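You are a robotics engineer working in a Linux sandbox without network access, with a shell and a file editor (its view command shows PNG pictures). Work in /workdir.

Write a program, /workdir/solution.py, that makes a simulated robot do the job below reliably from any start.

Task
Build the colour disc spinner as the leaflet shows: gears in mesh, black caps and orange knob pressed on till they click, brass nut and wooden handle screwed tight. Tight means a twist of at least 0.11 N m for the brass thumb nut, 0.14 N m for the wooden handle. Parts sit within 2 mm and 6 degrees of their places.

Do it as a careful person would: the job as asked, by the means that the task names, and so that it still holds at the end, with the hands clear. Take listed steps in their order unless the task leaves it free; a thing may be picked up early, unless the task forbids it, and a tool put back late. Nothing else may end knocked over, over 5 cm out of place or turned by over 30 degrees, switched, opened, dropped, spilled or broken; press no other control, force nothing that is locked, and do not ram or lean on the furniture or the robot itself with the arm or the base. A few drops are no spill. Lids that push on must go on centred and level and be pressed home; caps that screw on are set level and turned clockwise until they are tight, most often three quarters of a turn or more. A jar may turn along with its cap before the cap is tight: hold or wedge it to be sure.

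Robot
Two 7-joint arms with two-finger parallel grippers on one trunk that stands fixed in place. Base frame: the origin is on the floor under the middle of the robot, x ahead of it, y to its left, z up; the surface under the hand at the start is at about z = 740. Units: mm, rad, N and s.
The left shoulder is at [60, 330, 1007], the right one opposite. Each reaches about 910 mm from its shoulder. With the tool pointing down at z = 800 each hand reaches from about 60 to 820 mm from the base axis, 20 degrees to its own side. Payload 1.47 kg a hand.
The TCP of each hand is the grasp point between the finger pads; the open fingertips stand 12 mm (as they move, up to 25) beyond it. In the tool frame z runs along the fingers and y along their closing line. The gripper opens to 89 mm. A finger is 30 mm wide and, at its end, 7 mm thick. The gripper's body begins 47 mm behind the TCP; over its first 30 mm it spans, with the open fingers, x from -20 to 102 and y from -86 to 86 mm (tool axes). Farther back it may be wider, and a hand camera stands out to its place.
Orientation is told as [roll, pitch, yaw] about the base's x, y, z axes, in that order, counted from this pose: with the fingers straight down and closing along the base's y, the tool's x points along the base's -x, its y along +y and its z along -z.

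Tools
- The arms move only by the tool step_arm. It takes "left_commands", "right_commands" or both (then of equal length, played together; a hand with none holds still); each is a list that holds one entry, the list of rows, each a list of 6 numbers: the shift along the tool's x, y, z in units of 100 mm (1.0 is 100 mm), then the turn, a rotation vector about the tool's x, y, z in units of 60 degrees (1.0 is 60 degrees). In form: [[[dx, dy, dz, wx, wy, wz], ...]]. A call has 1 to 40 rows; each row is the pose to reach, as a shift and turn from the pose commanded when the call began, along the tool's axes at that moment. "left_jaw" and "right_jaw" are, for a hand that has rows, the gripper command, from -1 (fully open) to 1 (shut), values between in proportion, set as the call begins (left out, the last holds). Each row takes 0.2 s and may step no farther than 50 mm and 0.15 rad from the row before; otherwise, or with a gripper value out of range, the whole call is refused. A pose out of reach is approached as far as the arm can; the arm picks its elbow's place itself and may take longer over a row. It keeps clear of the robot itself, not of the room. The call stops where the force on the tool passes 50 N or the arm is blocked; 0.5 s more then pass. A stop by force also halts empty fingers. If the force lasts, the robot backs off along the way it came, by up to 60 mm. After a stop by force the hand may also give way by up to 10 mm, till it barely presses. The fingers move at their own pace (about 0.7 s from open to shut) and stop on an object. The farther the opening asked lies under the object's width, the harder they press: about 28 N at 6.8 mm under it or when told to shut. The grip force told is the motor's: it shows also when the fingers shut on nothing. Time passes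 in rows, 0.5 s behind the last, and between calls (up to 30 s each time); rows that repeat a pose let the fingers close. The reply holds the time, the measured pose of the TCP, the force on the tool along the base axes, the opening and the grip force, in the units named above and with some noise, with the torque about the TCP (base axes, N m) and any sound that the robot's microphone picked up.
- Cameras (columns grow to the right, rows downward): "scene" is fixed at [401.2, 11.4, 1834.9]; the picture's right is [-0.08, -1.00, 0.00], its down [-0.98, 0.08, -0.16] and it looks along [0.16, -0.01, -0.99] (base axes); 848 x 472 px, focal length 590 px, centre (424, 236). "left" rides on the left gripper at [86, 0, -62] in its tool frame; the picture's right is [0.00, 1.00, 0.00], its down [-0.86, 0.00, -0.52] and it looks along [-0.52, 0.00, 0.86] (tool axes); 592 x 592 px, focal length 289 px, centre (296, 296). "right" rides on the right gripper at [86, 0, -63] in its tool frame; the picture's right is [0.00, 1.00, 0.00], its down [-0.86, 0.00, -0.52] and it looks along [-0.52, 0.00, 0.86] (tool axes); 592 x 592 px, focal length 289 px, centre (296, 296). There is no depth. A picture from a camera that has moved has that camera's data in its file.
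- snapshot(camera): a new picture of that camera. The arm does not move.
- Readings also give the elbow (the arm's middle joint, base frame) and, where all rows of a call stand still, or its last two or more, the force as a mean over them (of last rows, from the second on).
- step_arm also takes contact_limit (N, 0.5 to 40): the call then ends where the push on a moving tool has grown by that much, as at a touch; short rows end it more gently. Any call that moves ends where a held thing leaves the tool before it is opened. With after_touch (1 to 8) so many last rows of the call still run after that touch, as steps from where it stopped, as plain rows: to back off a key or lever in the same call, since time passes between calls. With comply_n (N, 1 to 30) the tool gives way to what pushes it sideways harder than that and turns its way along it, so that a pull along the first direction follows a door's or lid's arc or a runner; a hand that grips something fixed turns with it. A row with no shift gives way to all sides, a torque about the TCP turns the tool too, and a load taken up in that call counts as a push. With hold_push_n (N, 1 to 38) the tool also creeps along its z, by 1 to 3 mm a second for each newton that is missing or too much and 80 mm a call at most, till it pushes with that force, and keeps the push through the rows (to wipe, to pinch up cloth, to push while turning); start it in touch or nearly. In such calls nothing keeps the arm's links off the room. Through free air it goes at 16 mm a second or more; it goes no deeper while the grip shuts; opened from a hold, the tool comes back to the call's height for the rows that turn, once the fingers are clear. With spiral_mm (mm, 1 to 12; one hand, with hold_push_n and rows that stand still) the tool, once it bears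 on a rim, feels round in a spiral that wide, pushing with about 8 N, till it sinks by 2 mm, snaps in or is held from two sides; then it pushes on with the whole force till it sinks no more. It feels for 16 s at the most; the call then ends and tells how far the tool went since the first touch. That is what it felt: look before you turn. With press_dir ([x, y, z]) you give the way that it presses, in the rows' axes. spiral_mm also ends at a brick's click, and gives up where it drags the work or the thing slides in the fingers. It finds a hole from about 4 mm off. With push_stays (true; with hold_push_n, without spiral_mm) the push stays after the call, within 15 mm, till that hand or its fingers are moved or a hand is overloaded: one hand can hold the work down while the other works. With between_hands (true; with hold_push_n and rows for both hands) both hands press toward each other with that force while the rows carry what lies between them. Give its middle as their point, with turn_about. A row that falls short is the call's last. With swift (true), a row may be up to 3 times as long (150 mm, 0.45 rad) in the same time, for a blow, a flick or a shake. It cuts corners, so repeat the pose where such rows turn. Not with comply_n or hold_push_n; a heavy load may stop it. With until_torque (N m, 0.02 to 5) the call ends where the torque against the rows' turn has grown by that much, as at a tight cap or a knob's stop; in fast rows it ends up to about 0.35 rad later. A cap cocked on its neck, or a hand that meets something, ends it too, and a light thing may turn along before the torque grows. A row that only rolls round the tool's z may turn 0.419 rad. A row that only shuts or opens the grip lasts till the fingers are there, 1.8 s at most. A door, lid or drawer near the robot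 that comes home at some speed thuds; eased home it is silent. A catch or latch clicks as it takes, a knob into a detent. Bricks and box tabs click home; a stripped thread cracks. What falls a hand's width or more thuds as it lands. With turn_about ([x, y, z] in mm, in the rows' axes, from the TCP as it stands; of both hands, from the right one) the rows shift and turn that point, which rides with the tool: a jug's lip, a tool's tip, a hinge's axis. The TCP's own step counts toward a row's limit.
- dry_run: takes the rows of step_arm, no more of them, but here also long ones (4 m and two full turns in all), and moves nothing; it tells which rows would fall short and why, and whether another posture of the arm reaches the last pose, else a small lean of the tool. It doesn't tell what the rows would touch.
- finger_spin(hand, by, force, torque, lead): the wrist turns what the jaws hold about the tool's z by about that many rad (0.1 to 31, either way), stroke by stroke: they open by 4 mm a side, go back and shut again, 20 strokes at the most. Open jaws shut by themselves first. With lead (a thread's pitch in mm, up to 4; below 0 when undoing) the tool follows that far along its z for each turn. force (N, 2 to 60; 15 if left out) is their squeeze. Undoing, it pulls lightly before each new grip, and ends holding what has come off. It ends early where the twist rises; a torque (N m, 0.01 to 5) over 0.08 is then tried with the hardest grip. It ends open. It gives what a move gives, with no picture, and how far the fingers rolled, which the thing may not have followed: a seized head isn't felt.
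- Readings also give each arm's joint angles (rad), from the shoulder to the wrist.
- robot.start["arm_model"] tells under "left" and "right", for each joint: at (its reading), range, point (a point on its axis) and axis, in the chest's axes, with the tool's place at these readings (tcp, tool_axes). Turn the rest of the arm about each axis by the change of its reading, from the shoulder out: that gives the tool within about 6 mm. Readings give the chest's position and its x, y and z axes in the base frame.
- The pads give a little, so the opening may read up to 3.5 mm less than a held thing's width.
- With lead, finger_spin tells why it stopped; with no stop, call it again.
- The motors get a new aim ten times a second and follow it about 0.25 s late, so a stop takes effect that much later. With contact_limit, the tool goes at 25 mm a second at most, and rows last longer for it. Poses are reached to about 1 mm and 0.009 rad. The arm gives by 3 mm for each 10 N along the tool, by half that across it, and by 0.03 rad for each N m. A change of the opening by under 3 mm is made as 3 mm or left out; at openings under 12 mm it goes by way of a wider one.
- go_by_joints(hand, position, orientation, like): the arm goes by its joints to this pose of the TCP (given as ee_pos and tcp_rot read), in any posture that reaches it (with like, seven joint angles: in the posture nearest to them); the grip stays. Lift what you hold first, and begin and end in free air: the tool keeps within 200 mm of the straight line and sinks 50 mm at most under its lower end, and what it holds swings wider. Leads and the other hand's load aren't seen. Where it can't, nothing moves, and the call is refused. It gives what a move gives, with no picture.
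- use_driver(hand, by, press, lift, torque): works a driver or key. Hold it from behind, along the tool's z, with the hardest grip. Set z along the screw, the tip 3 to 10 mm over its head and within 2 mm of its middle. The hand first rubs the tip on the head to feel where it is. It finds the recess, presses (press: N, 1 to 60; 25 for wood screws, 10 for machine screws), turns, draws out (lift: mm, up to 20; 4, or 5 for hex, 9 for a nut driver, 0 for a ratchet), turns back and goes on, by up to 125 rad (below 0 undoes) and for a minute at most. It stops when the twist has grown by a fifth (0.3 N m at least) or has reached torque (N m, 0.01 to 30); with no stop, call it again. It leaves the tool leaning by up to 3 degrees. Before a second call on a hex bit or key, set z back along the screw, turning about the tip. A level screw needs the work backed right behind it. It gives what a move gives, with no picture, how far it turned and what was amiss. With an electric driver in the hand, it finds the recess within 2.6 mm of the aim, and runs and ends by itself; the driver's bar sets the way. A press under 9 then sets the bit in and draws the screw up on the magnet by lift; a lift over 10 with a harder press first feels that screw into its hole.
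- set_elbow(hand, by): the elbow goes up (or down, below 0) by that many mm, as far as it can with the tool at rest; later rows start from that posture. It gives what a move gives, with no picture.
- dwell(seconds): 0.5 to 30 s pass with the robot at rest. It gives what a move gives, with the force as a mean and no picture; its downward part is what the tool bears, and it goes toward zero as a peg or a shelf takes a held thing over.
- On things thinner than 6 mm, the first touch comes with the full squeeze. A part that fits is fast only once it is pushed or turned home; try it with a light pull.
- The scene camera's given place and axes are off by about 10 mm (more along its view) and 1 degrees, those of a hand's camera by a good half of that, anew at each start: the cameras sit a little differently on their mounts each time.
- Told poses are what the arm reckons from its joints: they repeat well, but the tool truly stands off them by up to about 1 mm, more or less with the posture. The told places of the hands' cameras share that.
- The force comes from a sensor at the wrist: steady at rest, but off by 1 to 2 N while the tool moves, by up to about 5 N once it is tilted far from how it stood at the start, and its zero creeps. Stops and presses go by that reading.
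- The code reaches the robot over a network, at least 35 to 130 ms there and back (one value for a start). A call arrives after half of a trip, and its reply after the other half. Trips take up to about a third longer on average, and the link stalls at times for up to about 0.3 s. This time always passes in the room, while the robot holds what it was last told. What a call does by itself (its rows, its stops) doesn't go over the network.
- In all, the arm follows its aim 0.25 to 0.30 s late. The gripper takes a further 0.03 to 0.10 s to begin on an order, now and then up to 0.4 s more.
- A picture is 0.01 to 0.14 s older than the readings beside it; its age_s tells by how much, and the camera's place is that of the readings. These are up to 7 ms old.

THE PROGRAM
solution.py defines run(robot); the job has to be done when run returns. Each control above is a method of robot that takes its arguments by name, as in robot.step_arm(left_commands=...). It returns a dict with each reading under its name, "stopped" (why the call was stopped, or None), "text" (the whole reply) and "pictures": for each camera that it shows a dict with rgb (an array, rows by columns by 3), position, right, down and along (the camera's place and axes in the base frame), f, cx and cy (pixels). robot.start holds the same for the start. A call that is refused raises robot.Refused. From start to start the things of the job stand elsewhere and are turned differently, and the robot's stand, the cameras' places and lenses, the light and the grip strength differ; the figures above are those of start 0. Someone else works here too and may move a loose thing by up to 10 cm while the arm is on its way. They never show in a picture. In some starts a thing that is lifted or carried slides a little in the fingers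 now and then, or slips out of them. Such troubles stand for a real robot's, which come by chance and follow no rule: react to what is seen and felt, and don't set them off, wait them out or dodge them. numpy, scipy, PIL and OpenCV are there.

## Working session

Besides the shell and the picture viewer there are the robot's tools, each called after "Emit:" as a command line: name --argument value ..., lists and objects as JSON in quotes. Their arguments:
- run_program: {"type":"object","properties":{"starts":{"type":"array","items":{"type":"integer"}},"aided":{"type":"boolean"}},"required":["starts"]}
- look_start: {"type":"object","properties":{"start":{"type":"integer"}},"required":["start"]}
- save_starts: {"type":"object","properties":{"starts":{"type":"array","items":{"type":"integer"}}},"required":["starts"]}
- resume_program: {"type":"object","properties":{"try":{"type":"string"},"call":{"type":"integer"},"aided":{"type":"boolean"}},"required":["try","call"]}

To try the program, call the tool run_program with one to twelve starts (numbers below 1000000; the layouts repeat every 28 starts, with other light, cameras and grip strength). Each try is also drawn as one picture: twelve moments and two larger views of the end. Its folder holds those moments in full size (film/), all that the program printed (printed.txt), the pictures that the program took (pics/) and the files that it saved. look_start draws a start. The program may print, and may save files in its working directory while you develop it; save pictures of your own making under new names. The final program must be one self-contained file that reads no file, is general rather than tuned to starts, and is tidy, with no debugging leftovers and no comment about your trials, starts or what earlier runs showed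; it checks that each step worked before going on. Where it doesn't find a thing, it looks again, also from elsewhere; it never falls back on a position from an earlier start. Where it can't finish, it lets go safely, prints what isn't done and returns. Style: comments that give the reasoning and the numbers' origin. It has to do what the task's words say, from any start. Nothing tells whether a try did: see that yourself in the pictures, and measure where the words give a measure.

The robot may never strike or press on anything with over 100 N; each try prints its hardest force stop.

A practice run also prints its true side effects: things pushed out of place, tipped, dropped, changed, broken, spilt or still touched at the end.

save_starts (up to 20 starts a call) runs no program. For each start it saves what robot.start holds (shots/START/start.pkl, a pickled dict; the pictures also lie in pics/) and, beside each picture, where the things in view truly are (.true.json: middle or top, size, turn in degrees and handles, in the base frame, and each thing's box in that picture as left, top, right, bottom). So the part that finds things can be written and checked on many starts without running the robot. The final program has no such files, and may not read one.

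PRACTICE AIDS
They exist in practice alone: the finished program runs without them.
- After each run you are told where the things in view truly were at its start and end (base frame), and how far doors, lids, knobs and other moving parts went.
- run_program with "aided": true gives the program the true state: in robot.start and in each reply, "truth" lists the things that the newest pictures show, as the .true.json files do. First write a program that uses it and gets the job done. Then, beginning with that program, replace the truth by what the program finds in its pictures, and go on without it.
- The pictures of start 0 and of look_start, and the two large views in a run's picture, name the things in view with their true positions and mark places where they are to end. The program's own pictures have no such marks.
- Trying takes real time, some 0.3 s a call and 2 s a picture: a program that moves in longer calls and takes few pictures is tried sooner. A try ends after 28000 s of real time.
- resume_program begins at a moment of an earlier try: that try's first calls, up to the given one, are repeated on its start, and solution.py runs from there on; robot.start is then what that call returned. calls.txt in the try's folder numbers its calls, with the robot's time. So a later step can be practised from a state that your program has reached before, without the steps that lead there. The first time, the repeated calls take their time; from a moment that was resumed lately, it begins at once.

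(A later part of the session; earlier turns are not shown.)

```bash
cd /workdir; cat src/80_job.py
```

```text
# ---------------------------------------------------------------------------------------------
# The job
# ---------------------------------------------------------------------------------------------

# The leaflet's steps: the part, its pin (None: the crank pin), and the height of its underside
# over the base's when it is home.
STEPS = [(HANDLE, STUD, PLATE), (GREY, AXLE1, PLATE), (WHITE, AXLE2, PLATE), (WHITE, AXLE3, PLATE),
         (YELLOW, AXLE2, 32), (GREEN, AXLE3, 32), (RED, AXLE1, 42), (CAP, AXLE1, 63),
         (CAP, AXLE2, 63), (KNOB, None, 50.5), (DISC, AXLE3, 79.5), (NUT, AXLE3, 95)]
PIN_NAMES = {STUD: "the stud", AXLE1: "the first axle", AXLE2: "the middle axle",
             AXLE3: "the long axle", None: "the crank pin"}
# Pitch (M8 and M6 threads) and the twist to reach: some 40 % over what the task calls tight.
THREADS = {HANDLE: (1.25, 0.2), NUT: (1.0, 0.16)}
MATES = {GREEN: YELLOW, RED: YELLOW, KNOB: RED, DISC: GREEN}    # whose turn a part has to follow


def upright(grip, spot, yaw, spin=None, period=0.0):
    """The tool pose, near this yaw, that holds a part upright with its underside at a spot and,
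    if given, with the part's own yaw at spin (give or take its period)."""
    R = attitude(yaw)
    R = turn(swing(R @ grip.axis, UP)) @ R
    if spin is not None:
        R = turn(UP * wrap(spin - bearing(R @ grip.R[:, 0]), period)) @ R
    return Pose(spot - R @ grip.p, R)


class Job(Bench):
    def __init__(self, robot):
        super().__init__(robot)
        self.failed = []         # tool poses of the present step that did not work
        self.staged = []         # where it set parts down; after three times, others are tried
        self.pushed = []         # where boards or the tray stood before each push
        self.placed = None       # (hand, part, fast): let go at its pin, and not yet checked

    # ---- Taking hold and letting go ----

    def close_on(self, hand, part, pose, hold):
        """Goes down to a grasp, shuts the fingers and checks that the part is between them."""
        if hand.move(pose, step=4, contact_limit=5):
            short = norm(hand.pose.p - pose.p)
            if short > 2:
                raise Trouble(f"the fingers met something {short:.0f} mm short of the grasp")
            hand.shift(0.7 * UP)
        hand.set_gap(0)
        gap = hand.gap
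        if abs(gap - hold.width) > 3.5:
            hand.set_gap(min(max(gap, hold.width) + 6, WIDE))
            raise Trouble(f"the fingers shut to {gap:.0f} mm instead of {hold.width:.0f} mm")
        grip = hold.grip.shifted(hand.pose.local(pose.p) * (1, 0, 1))
        hand.part, hand.hold = part, Hold(grip, hold.width, hold.lean, hold.cost)
        self.things.remove(part)
        part.mounted, part.tries = False, 0

    @contextmanager
    def trying(self, pose):
        """Notes a pose at which there was trouble, so that the next try takes another."""
        try:
            yield
        except Trouble:
            self.failed.append(pose)
            raise

    def let_go(self, hand, spare=14):
        """Opens the fingers and notes the part where the hand left it."""
        part, hold = hand.part, hand.hold
        part.pose, hand.part = hand.pose @ hold.grip, None
        self.things.append(part)
        hand.set_gap(min(hold.width + spare, WIDE))
        return part

    def stand_down(self, hand, pose, floor=CRUISE):
        """Lowers what the hand carries till the table takes it, at about this pose."""
        self.fly(hand, pose.shifted(30 * UP), floor=floor)
        hand.move(pose.shifted(-8 * UP), step=2.5, contact_limit=3)
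        self.check_grip(hand)
        part = self.let_go(hand)
        self.rise(hand, (part.pose @ part.kind.shape.hull)[:, 2].max() - TABLE + 20)

    @staticmethod
    def check_grip(hand):
        if hand.lost_it:
            raise Trouble("it slipped out of the fingers")

    # ---- The base ----

    def carry_base(self):
        """Brings the base to the bare strip in front of the robot, where both hands reach it at
        any yaw. It is taken by its two short axles, which flank its middle."""
        hand = self.holder or self.take_base()
        cloud = part_cloud(BASE, Pose([0, 0, 0]))
        # As far from the table's edge as leaves 60 mm for the fingers behind it.
        places = [Pose([x, 0, TABLE], turn(UP * np.pi / 2)) for x in (400, 385, 370, 345, 320, 295)]
        place = max(places, key=lambda p: clearance(p.shifted((60, 0, 3)), cloud, self.things, 3))
        self.stand_down(hand, place @ hand.hold.grip.inverse(), floor=0)
        self.base.pose = Pose(at_height(self.base.pose.p, TABLE), turn(UP * self.base.pose.yaw))
        if not self.refit_base([hand.look()], reach=9):
            self.stale = True

    def take_base(self):
        base, width = self.base, AXLE2 - AXLE1 + 10
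        # With the fingertips 43 mm up, the gripper's links pass over the long axle.
        middle = vec((AXLE1 + AXLE2) / 2, 0, 43 + pad_end(width))
        grips = [Pose(middle, attitude(yaw)).inverse() for yaw in (np.pi / 2, -np.pi / 2)]

        def merit(hand, grip):
            pose = base.pose @ grip.inverse()
            return (100 * (hand.reaches(pose) and hand.reaches(pose.shifted(45 * UP)))
                    + clearance(pose, hand_cloud(85), self.besides(base), 25)
                    - hand.strain(pose)[0] / 50 - hand.strain(pose)[1]
                    - 10 * repeats(pose, self.failed))

        hand, grip = max(((h, g) for h in self.hands for g in grips), key=lambda way: merit(*way))
        with self.trying(base.pose @ grip.inverse()):
            self.fly(hand, (base.pose @ grip.inverse()).shifted(45 * UP), 85)
            if not self.refit_base([hand.look()], reach=6):
                self.stale = True
                raise Trouble("it isn't where it was")
            pose = base.pose @ grip.inverse()
            hand.move(pose.shifted(35 * UP))
            self.close_on(hand, base, pose, Hold(grip, width, None, 0))
        hand.shift(35 * UP, step=7)                   # clear of the boards and of what lies flat
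        self.check_grip(hand)
        return hand

    # ---- Loose parts ----

    def pick(self, part):
        """Takes a loose part in the best way there is; False if there is none."""
        hands = self.hands_for(part.middle)
        part.tries += 1
        if part.tries > 4:
            self.refute(part, f"what looks like it at {part.middle.round()} can't be taken")
        self.inspect(hands[0], part)
        for hand in hands:
            if grasp := choose_grasp(hand, part, self.things, self.failed):
                with self.trying(grasp[0]):
                    self.take(hand, part, *grasp)
                hand.shift(45 * retreat(grasp[0]), step=10)
                self.check_grip(hand)
                return True
        return False

    def take(self, hand, part, pose, hold, gap):
        back = retreat(pose)
        if part.kind.period:     # the hold doesn't say where the teeth are
            hold = Hold(pose.inverse() @ part.pose, hold.width, hold.lean, hold.cost)
        self.fly(hand, pose.shifted(45 * back), gap)
        others = in_front(self.besides(part), part.middle)
        seen = refine(part.kind, part.pose, [hand.look()], others, part.propped)
        shift = seen.middle - part.middle
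        if seen.score < 0.2 or norm(shift) > 4:
            raise Trouble("it doesn't look as expected from over the grasp")
        if not part.propped:     # else one picture can't tell a shift from a rise
            pose = pose.shifted(flat(shift))
        hand.move(pose.shifted(35 * back))
        self.close_on(hand, part, pose, hold)

    def stage(self, hand, aside=0):
        """Sets a part down on the bare table, stood up or turned, to be taken anew. The fingers
        point toward the robot's middle, which keeps the wrist off the table and off its stops.
        aside: how much farther out to put a part whose turn hasn't come."""
        kind, grip = hand.part.kind, hand.hold.grip
        R = attitude(80 * DEG * hand.side, hand.hold.lean)
        cloud = self.cloud(hand, hand.hold.width + 14)
        offset = at_height(R @ (grip @ kind.middle), (grip @ kind.shape.hull @ R[2]).min())
        spots = [vec(x, (y + aside) * hand.side, TABLE)
                 for y in (260, 310, 360) for x in (370, 325, 280)]
        # To stand a lying part up, the hand needs room for its camera beyond the part's top.
        room = 155 if abs(R[2] @ grip.axis) < 0.7 else 90

        def merit(spot):
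            pose = Pose(spot - offset, R)
            return (min([room] + [t.distance(spot + 8 * UP) for t in self.things]) / 6
                    + clearance(pose.shifted(15 * UP), cloud, self.things, 12)
                    - 4 * repeats(pose, self.failed)
                    - 4 * sum(norm(spot - used) < 1 for used in self.staged[2:]))

        self.staged.append(max(spots, key=merit))
        pose = Pose(self.staged[-1] - offset, R)
        with self.trying(pose):
            self.stand_down(hand, pose)

    def make_room(self, part):
        """Clears away a thing that keeps the fingers from a part, if possible one whose going
        frees it: another part is taken up, a board or the tray is pushed aside."""
        hand, hull = self.hands_for(part.middle)[0], part.pose @ part.kind.shape.hull

        def movable(thing):
            if thing.kind in (BOARD, TRAY):
                return thing.outside(part.middle) > -10 and self.leeway(thing) > 8
            return (thing.kind in KIT and not thing.mounted
                    and choose_grasp(hand, thing, self.things))

        around = [t for t in self.besides(part) if t.distance(hull).min() < 25]
        blockers = [t for t in around if movable(t)]
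        if not blockers:
            shirts = [t for t in around if t.kind is SHIRT]
            if not shirts:
                self.refute(part, "the fingers can't get at it")
            return self.things.remove(shirts[0])      # its outline is unsure, and cloth gives way
        blocker = min(blockers, key=lambda t: (not choose_grasp(hand, part, self.besides(t)),
                                               -self.leeway(t), t.distance(hull).min()))
        if blocker.kind not in KIT:
            self.push_away(hand, blocker, part.middle)
        elif not self.pick(blocker):
            raise Trouble(f"the {blocker.kind.name} is in the way")
        return None

    def leeway(self, slab):
        """How far a board or the tray may be pushed next. All its pushes, three at most, stay well
        under the 50 mm that the task allows."""
        moved = [d for p in self.pushed if (d := norm(slab.pose.p - p)) < 60]
        return min(22, 42 - max(moved, default=0)) * (len(moved) < 3)

    def push_away(self, hand, slab, spot):
        """Pushes a board or the tray away from a spot, with shut fingers on the edge that faces
        it. Fingers that lean away from the shoulder reach farther."""
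        local, halves = slab.pose.local(spot), slab.kind.footprint[:2]
        i = np.argmax(np.abs(local[:2]) - halves)
        out, along = slab.pose.R[:, i] * np.sign(local[i]), slab.pose.R[:, 1 - i]
        edge = slab.pose.p + out * halves[i] + UP * (slab.kind.height - 9)
        cloud, leans = hand_cloud(0), heading(hand.azimuth(edge) - np.pi / 2) * DEG
        axes = [turn(leans * lean) @ attitude(bearing(along) + yaw)
                for lean in (0, 10, 20) for yaw in (0, np.pi)]
        poses = [Pose(edge + out * away + along * aside - R[:, 2] * pad_end(0), R)
                 for aside in range(-80, 81, 10) for away in (12, 15, 18) for R in axes]

        def merit(pose):         # things count singly, as the soft cloth may have to be brushed
            if not hand.reaches(pose.shifted(45 * UP)):
                return -np.inf
            room = sum(clearance(pose, cloud, [t], 3) for t in near(self.things, edge, 200))
            swept = clearance(pose.shifted(-26 * out), cloud, self.besides(slab), 0)
            return (room + swept / 10 - norm(pose.p - edge) / 60 - angle_between(pose.axis, -UP)
                    - 2 * repeats(pose, self.failed))

        pose = max(poses, key=merit)
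        way = min(slab.distance(pose @ points).min() for points in cloud) + self.leeway(slab)
        with self.trying(pose):
            self.fly(hand, pose.shifted(45 * UP), 0)
            if hand.move(pose, step=3, contact_limit=5) and hand.pose.p[2] > pose.p[2] + 4:
                raise Trouble(f"the fingers don't fit beside the {slab.kind.name}")
        self.pushed.append(slab.pose.p)
        self.stale = True
        hand.shift(-way * out, step=3, contact_limit=15)
        hand.shift(3 * out)
        self.rise(hand, CRUISE)

    # ---- Mounting ----

    def part(self, kind):
        return next(t for t in self.mounted if t.kind is kind)

    def pin(self, x):
        """The top of a pin."""
        if x is None:
            return self.part(RED).pose @ vec(CRANK, 0, 22)
        return self.base.pose @ vec(x, 0, TOP[x])

    def spin(self, kind):
        """The yaw at which a part drops into its mate; None if any will do. Gears mesh when, on
        the line between their axles, one is as far past a tooth as the other is short of a gap."""
        if kind is DISC:
            return self.part(GREEN).pose.yaw
        if kind not in (GREEN, RED):
            return None
        toward = self.base.pose.yaw + np.pi * (kind is RED)
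        (mate_teeth, mate_phase), (own_teeth, own_phase) = (
            ((24, 0), (12, np.pi / 12)) if kind is GREEN else ((12, np.pi / 12), (30, 0)))
        past = (toward - self.part(YELLOW).pose.yaw - mate_phase) * mate_teeth
        return toward + np.pi - own_phase + (past - np.pi) / own_teeth

    def over_pin(self, hand, x, z, yaw):
        kind = hand.part.kind
        return upright(hand.hold.grip, at_height(self.pin(x), z), yaw, self.spin(kind), kind.period)

    def lookout(self, hand, x, yaw):
        """A pose near a pin from which the camera sees its top past the part in the hand."""
        pose = self.over_pin(hand, x, self.pin(x)[2] + 14, yaw)
        pose = pose.shifted(-flat(pose.R[:, 0]) * min(hand.part.kind.footprint[:2]))
        while clearance(pose, self.cloud(hand), self.things, 10) < 10:
            pose = pose.shifted(5 * UP)
        return pose

    def choose_yaw(self, hand, x, z):
        """The hand's yaw that leaves the most room around a pin, with its last joint well off its
        stops. The crank is to point across the base, away from the caps and the handle; its pin
        shows best from outside, against the gear's face."""
        kind, cloud = hand.part.kind, hand_cloud(round(hand.hold.width + 10))
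        around = near(self.things, self.pin(x), 200)

        def merit(yaw):
            pose = self.over_pin(hand, x, z + 3, yaw)
            crank = (pose @ hand.hold.grip if kind is not KNOB else self.part(RED).pose).R[:, 0]
            return (clearance(pose, cloud, around, 8) - 100 * (not hand.reaches(pose))
< truncated lines 297-311 >
...r a in ((0, -3, 3) if kind.period else (0,))]
        found = search(kind.shape, spins, grid((16, 3, 0), 0.7)[:, :2] @ [UP, sight], [view])
        free = 0.05 if kind.period else 1e-3
        result = max((fit(kind.shape, pose, [view], [2, 0.2, 2, free, 0.004, free], (2, 1.5, 1), (),
                          np.c_[across, closing, sight], pivot) for pose in spins + found),
                     key=lambda f: f.score)
        if result.score < 0.25:
            hold.give_up()
            raise Trouble("it doesn't sit in the fingers as it was taken")
        seen, side = result.pose @ pivot - held @ pivot, unit(flat(across))
        aside = side * np.clip((seen @ across) * (across @ side), -0.5, 0.5)
        rise = (seen - aside) @ across / across[2]
        spare = pad_end(hold.width) - (hold.grip @ (UP * kind.grip_to))[2] - 5
        hold.grip = view.tool.inverse() @ result.pose.shifted(
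            aside + rise * UP + closing * (seen @ closing) - seen)
        if not -max(spare, 2.5) < rise < 2.5:         # the pads should keep 5 mm of it
            hold.give_up()
            raise Trouble(f"it has slid by {abs(rise):.0f} mm in the fingers")

    def refit_mounted(self, part, view, others, heights):
        """Fits the height and turn of a part on its pin. heights: the rises to try."""
        kind = part.kind
        pitch = TWINS.get(kind, (kind.period, 1))[0]
        spins = np.arange(-pitch / 2, pitch / 2 + 1e-6, 1.2 / kind.footprint[0])
        starts = [part.pose.turned(UP * a) for a in spins]
        found = search(kind.shape, starts, np.outer(heights, UP), [view], 2, others, kind.colours)
        spread = [0.3, 0.3, 2 if len(heights) > 1 else 0.1, 0.005, 0.005, 0.1]
        result = max((fit(kind.shape, pose, [view], spread, others=others)
                      for pose in found), key=lambda f: f.score)
        result.pose = untwin(kind, result.pose, [view], others)
        return result

    def aim_at(self, hand, x, yaw):
        """Sees the part, the pin and the part's mate in one picture, so that the errors of the
        arm and the camera mostly cancel."""
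        kind, expected = hand.part.kind, self.pin(x)
        self.fly(hand, self.lookout(hand, x, yaw))
        self.check_grip(hand)
        view = hand.look()
        self.refit_grip(hand, view)
        held = [(kind.shape, view.tool @ hand.hold.grip)]
        if not self.refit_base([view], held, 4.5):
            hand.hold.give_up()
            self.stale = True
            raise Trouble("the base isn't where it was")
        if kind in MATES:
            mate = self.part(MATES[kind])
            others = in_front(self.besides(mate), mate.middle) + held
            result = self.refit_mounted(mate, view, others, [0])
            if result.score < 0.25 or kind is KNOB and not find_crank(result.pose, [view], others):
                raise Trouble(f"the {mate.kind.name} isn't seen well enough")
            mate.pose = result.pose
        if norm(self.pin(x) - expected) > 10:
            raise Trouble("its pin has moved")

    def slide_on(self, hand, x, yaw, z, near_enough):
        """Lowers the part along its pin till its underside is at z. Bores leave 0.2 mm of play and
        the arm lands 0.5 mm off, so where the part catches on an edge, the hand rubs it round in
        widening circles under a push of 4 N, which is too light to drag the base."""
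        for radius in (0.6, 1.1, 1.6, 2.1, None):
            lack = (hand.pose @ hand.hold.grip).p[2] - z
            hand.shift(-(lack + 2) * UP, step=2.5, contact_limit=3)
            height = (hand.pose @ hand.hold.grip).p[2]
            if height - z < near_enough or hand.lost_it:
                return
            if radius is None:
                raise Trouble(f"it catches {height - z:.0f} mm over its place")
            centred = self.over_pin(hand, x, height, yaw)
            twist = radius / 12 * bool(hand.part.kind.period)       # for teeth and the square
            rub = [centred.turned(UP * twist * np.sin(2 * a), self.pin(x))
                   .shifted(radius * heading(a)) for a in np.arange(13) * np.pi / 6]
            hand.play(rub + [centred], hold_push_n=4)

    def press(self, hand, clicks):
        """Presses a cap or the knob home, and tells whether it clicked. The pads hold it up to
        about 20 N; for more the shut fingers press on its top."""
        for force in (10, 15):
            if self.link.clicks == clicks:
                hand.play([hand.aim] * 7, hold_push_n=force)
        part = self.let_go(hand, 10)
        if self.link.clicks == clicks:
            top = part.pose @ (UP * part.kind.height)
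            self.rise(hand, top[2] - TABLE + 12)
            hand.move(Pose(top + UP * (pad_end(0) + 6), hand.aim.R), 0)
            hand.set_gap(0)
            hand.shift(-15 * UP, step=2, contact_limit=3)
            for force in (20, 32):
                if self.link.clicks == clicks:
                    hand.play([hand.aim] * 8, hold_push_n=force)
        return self.link.clicks > clicks

    def screw(self, hand):
        """Turns the handle or the nut clockwise, and tells whether the wrist felt the twist that
        makes it tight. A call turns it by some 18 rad, and the nut needs 37."""
        lead, torque = THREADS[hand.part.kind]
        self.things.append(hand.part)                 # the strokes end open
        hand.part = None
        for _ in range(5):
            stopped = hand.use("finger_spin", by=28, force=15, torque=torque, lead=lead)
            if "torque asked for" in stopped or "hold nothing" in stopped:
                break
        hand.set_gap(hand.hold.width + 14)
        return "torque asked for" in stopped

    def fasten(self, hand, x, seat, clicks):
        """Screws, presses or just leaves a part that is down on its pin, and goes up from it."""
        part = hand.part
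        if hand.lost_it or not part.kind.bore:
            self.let_go(hand, 10)
            fast = not part.kind.bore or self.link.clicks > clicks
        else:
            part.pose = hand.pose @ hand.hold.grip
            fast = self.screw(hand) if part.kind in THREADS else self.press(hand, clicks)
        part.pose = Pose(at_height(self.pin(x), TABLE + seat), turn(UP * part.pose.yaw))
        part.mounted, self.placed = True, (hand, part, fast)
        self.rise(hand, max(self.pin(x)[2] - TABLE + 8, seat + part.kind.height + 15))

    def mount(self, hand, x, seat):
        kind, hold, clicks = hand.part.kind, hand.hold, self.link.clicks
        hold.tries += 1
        if hold.tries > 2:       # it may be upside down, or sit askew where that doesn't show
            return hold.give_up()
        # The long axle would meet the gripper's body, 47 mm behind the TCP, before a short spacer
        # is down. That is let go a little higher, and slides the rest by itself.
        low = max(TABLE + seat, self.pin(x)[2] + 6 - 47 - hold.grip.p[2])
        yaw = self.choose_yaw(hand, x, low)
        with self.trying(self.over_pin(hand, x, low, yaw)):
            self.aim_at(hand, x, yaw)
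            top, height = self.pin(x)[2], (hand.aim @ hold.grip).p[2]
            hand.move(self.over_pin(hand, x, max(height, top + 10), yaw), step=20)
            hand.move(self.over_pin(hand, x, top + 3, yaw), step=8)
            self.check_grip(hand)
            # A thread takes hold soon after the pin's tip; a click is the last millimetre.
            self.slide_on(hand, x, yaw, low,
                          top - low - 3 if kind in THREADS else 3 if kind.bore else 2)
        return self.fasten(hand, x, seat, clicks)

    def confirm(self, x, seat):
        """Tells whether the part that was let go last is on its pin, down on its seat and fast.
        One that is there but not home is taken off again."""
        hand, part, fast = self.placed
        kind, yaw, sights = part.kind, swing_and_yaw(hand.aim.R)[1], []
        if fast and kind in (CAP, KNOB):              # it clicks nowhere but home
            self.placed = None
            return True
        for aside in (0, 100, -100):
            view = self.look_at(hand, part.middle, kind.footprint[0], yaw + aside * DEG)
            if not self.refit_base([view], reach=9):
                self.stale = True
                raise Trouble("the base isn't where it was")
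            part.pose = Pose(at_height(self.pin(x), self.base.pose.p[2] + seat), part.pose.R)
            rises = np.arange(-1, self.pin(x)[2] - part.pose.p[2] + 3)
            others = in_front(self.besides(part), part.middle)
            result = self.refit_mounted(part, view, others, rises)
            high = result.pose.p[2] - part.pose.p[2]
            if result.score > 0.25:
                sights.append((abs(high), result.pose))
                if abs(high) < 1.3:
                    break
        self.placed = None
        if not sights and not (fast and kind.bore):
            self.things.remove(part)
            self.stale = True
            raise Trouble(f"it isn't to be seen on {PIN_NAMES[x]}")
        high, pose = min(sights, key=lambda sight: sight[0], default=(0, part.pose))
        if fast and high < 2:
            part.pose = Pose(part.pose.p, turn(UP * pose.yaw))
            return True
        part.pose, self.placed = pose, (hand, part, fast)
        print(f"{kind.name}: it sits {high:.1f} mm high" + " and isn't fast" * (not fast))
        self.take_off(hand, part, x, seat)
        return False

    def take_off(self, hand, part, x, seat):
        """Draws a part off its pin for another try. If a light pull doesn't free it, it has taken
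        hold after all, and is driven home from there."""
        grasp = choose_grasp(hand, part, self.things, self.failed)
        if not grasp:
            raise Trouble("the fingers can't get at it")
        with self.trying(grasp[0]):
            self.take(hand, part, *grasp)
        self.placed = None
        if hand.shift(6 * UP, step=2, contact_limit=4):
            hand.shift(-10 * UP, step=2, contact_limit=3)
            self.fasten(hand, x, seat, -1)
        else:
            self.rise(hand, TOP[AXLE3] + 10)

    # ---- Going through the steps ----

    def attempt(self, name, action):
        """Repeats an action till it reports that its step is done. After any trouble the hands go
        straight up, and the next round starts from what is then known."""
        self.failed, self.refuted, self.staged, troubles = [], [], [], 0
        for _ in range(80):
            try:
                if action():
                    return
            except Trouble as trouble:
                print(f"{name}: {trouble}")
                troubles += 1
                self.recover()
                if troubles >= 20:
                    break
        raise Trouble(f"{name} could not be done")

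    def recover(self):
        """Lifts the hands. A part that was lost is first sought right under where it fell."""
        for hand in self.hands:
            if hand.part and hand.lost_it:
                pose = hand.pose @ hand.hold.grip
                hand.part.pose = Pose(at_height(pose.p, TABLE), turn(UP * pose.yaw))
                self.things.append(hand.part)
                hand.part, self.stale = None, True
            self.rise(hand, TOP[AXLE3] + 10)

    @property
    def holder(self):
        return next((hand for hand in self.hands if hand.part), None)

    def ready_base(self):
        """One round of work on the first step: find the base, or bring it near."""
        if self.stale and not self.holder:
            self.survey()
        elif self.holder or self.base.pose.p[0] > 430:
            self.carry_base()
        else:
            return True
        return False

    def advance(self, kind, x, seat):
        """One round of work on a step: find the part, take it, turn it the right way up, mount it
        or check it."""
        hand = self.holder
        if hand and hand.part.kind is not kind:       # it was only in the way
            hand.hold.give_up()
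            self.stage(hand, aside=190)
        elif hand and hand.hold.lean is not None:
            self.stage(hand)
        elif hand:
            self.mount(hand, x, seat)
        elif self.stale or not (self.placed or self.loose(kind)):
            self.survey(None if self.placed else kind)
            if not (self.placed or self.loose(kind)):
                raise Trouble("it is nowhere to be seen")
        elif self.placed:
            return self.confirm(x, seat)
        else:
            part = min(self.loose(kind), key=lambda t: t.middle[0])
            if not self.pick(part):
                self.make_room(part)
        return False

    def leave(self):
        """Sets down what is still held, and takes the hands away."""
        hand = self.holder
        if hand and hand.part is self.base:
            hand.shift(-(lowest(hand.aim, self.cloud(hand)) + 5) * UP, step=3, contact_limit=4)
            self.let_go(hand)
        elif hand:
            hand.hold.give_up()
            self.stage(hand)
        for hand in self.hands:
            self.rise(hand, TOP[AXLE3] + 20)
        for hand in self.hands:
            self.park(hand)

    def look_over(self):
        """Takes the hands to where they see the spinner from both ends, well clear of it. Gives
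        the parts that should show from there and don't."""
        views = []
        for hand in self.hands:
            self.travel(hand, Pose(at_height(self.base.pose.p, 900) + 270 * hand.side * Y,
                                   attitude(-90 * DEG * hand.side, 10 * DEG)), WIDE)
            views.append(hand.look())
        self.refit_base(views)
        return [part for part in self.mounted if not self.shows(part, views)]

    def shows(self, part, views):
        """Whether a part is where it was mounted. Parts in view score 0.3 or more; two of the
        spacers are hidden under their gears."""
        shape, others = part.kind.shape, in_front(self.besides(part), part.middle)
        in_view = sum(len(shape.edges(part.pose, view, others)[0]) for view in views) > 40
        spread = [0.5, 0.5, 0.5, 0.01, 0.01, 0.1]
        return not in_view or fit(shape, part.pose, views, spread, others=others).score > 0.2


def run(robot):
    job = Job(robot)
    to_do = [("base", job.ready_base)]
    to_do += [(f"{step[0].name} on {PIN_NAMES[step[1]]}", partial(job.advance, *step))
              for step in STEPS]
    try:
        for hand in job.hands:
            hand.untwist()
        while to_do:
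            job.attempt(*to_do[0])
            to_do.pop(0)
    except Trouble as trouble:
        print(f"Stopped: {trouble}. Not done: {', '.join(name for name, _ in to_do)}.")
    try:
        job.leave()
        if not to_do:
            unseen = ", ".join(part.kind.name for part in job.look_over())
            print(f"Not to be seen in its place: {unseen}." if unseen else "The spinner is built.")
    except Trouble as trouble:
        print(f"The hands could not be put away: {trouble}")
```

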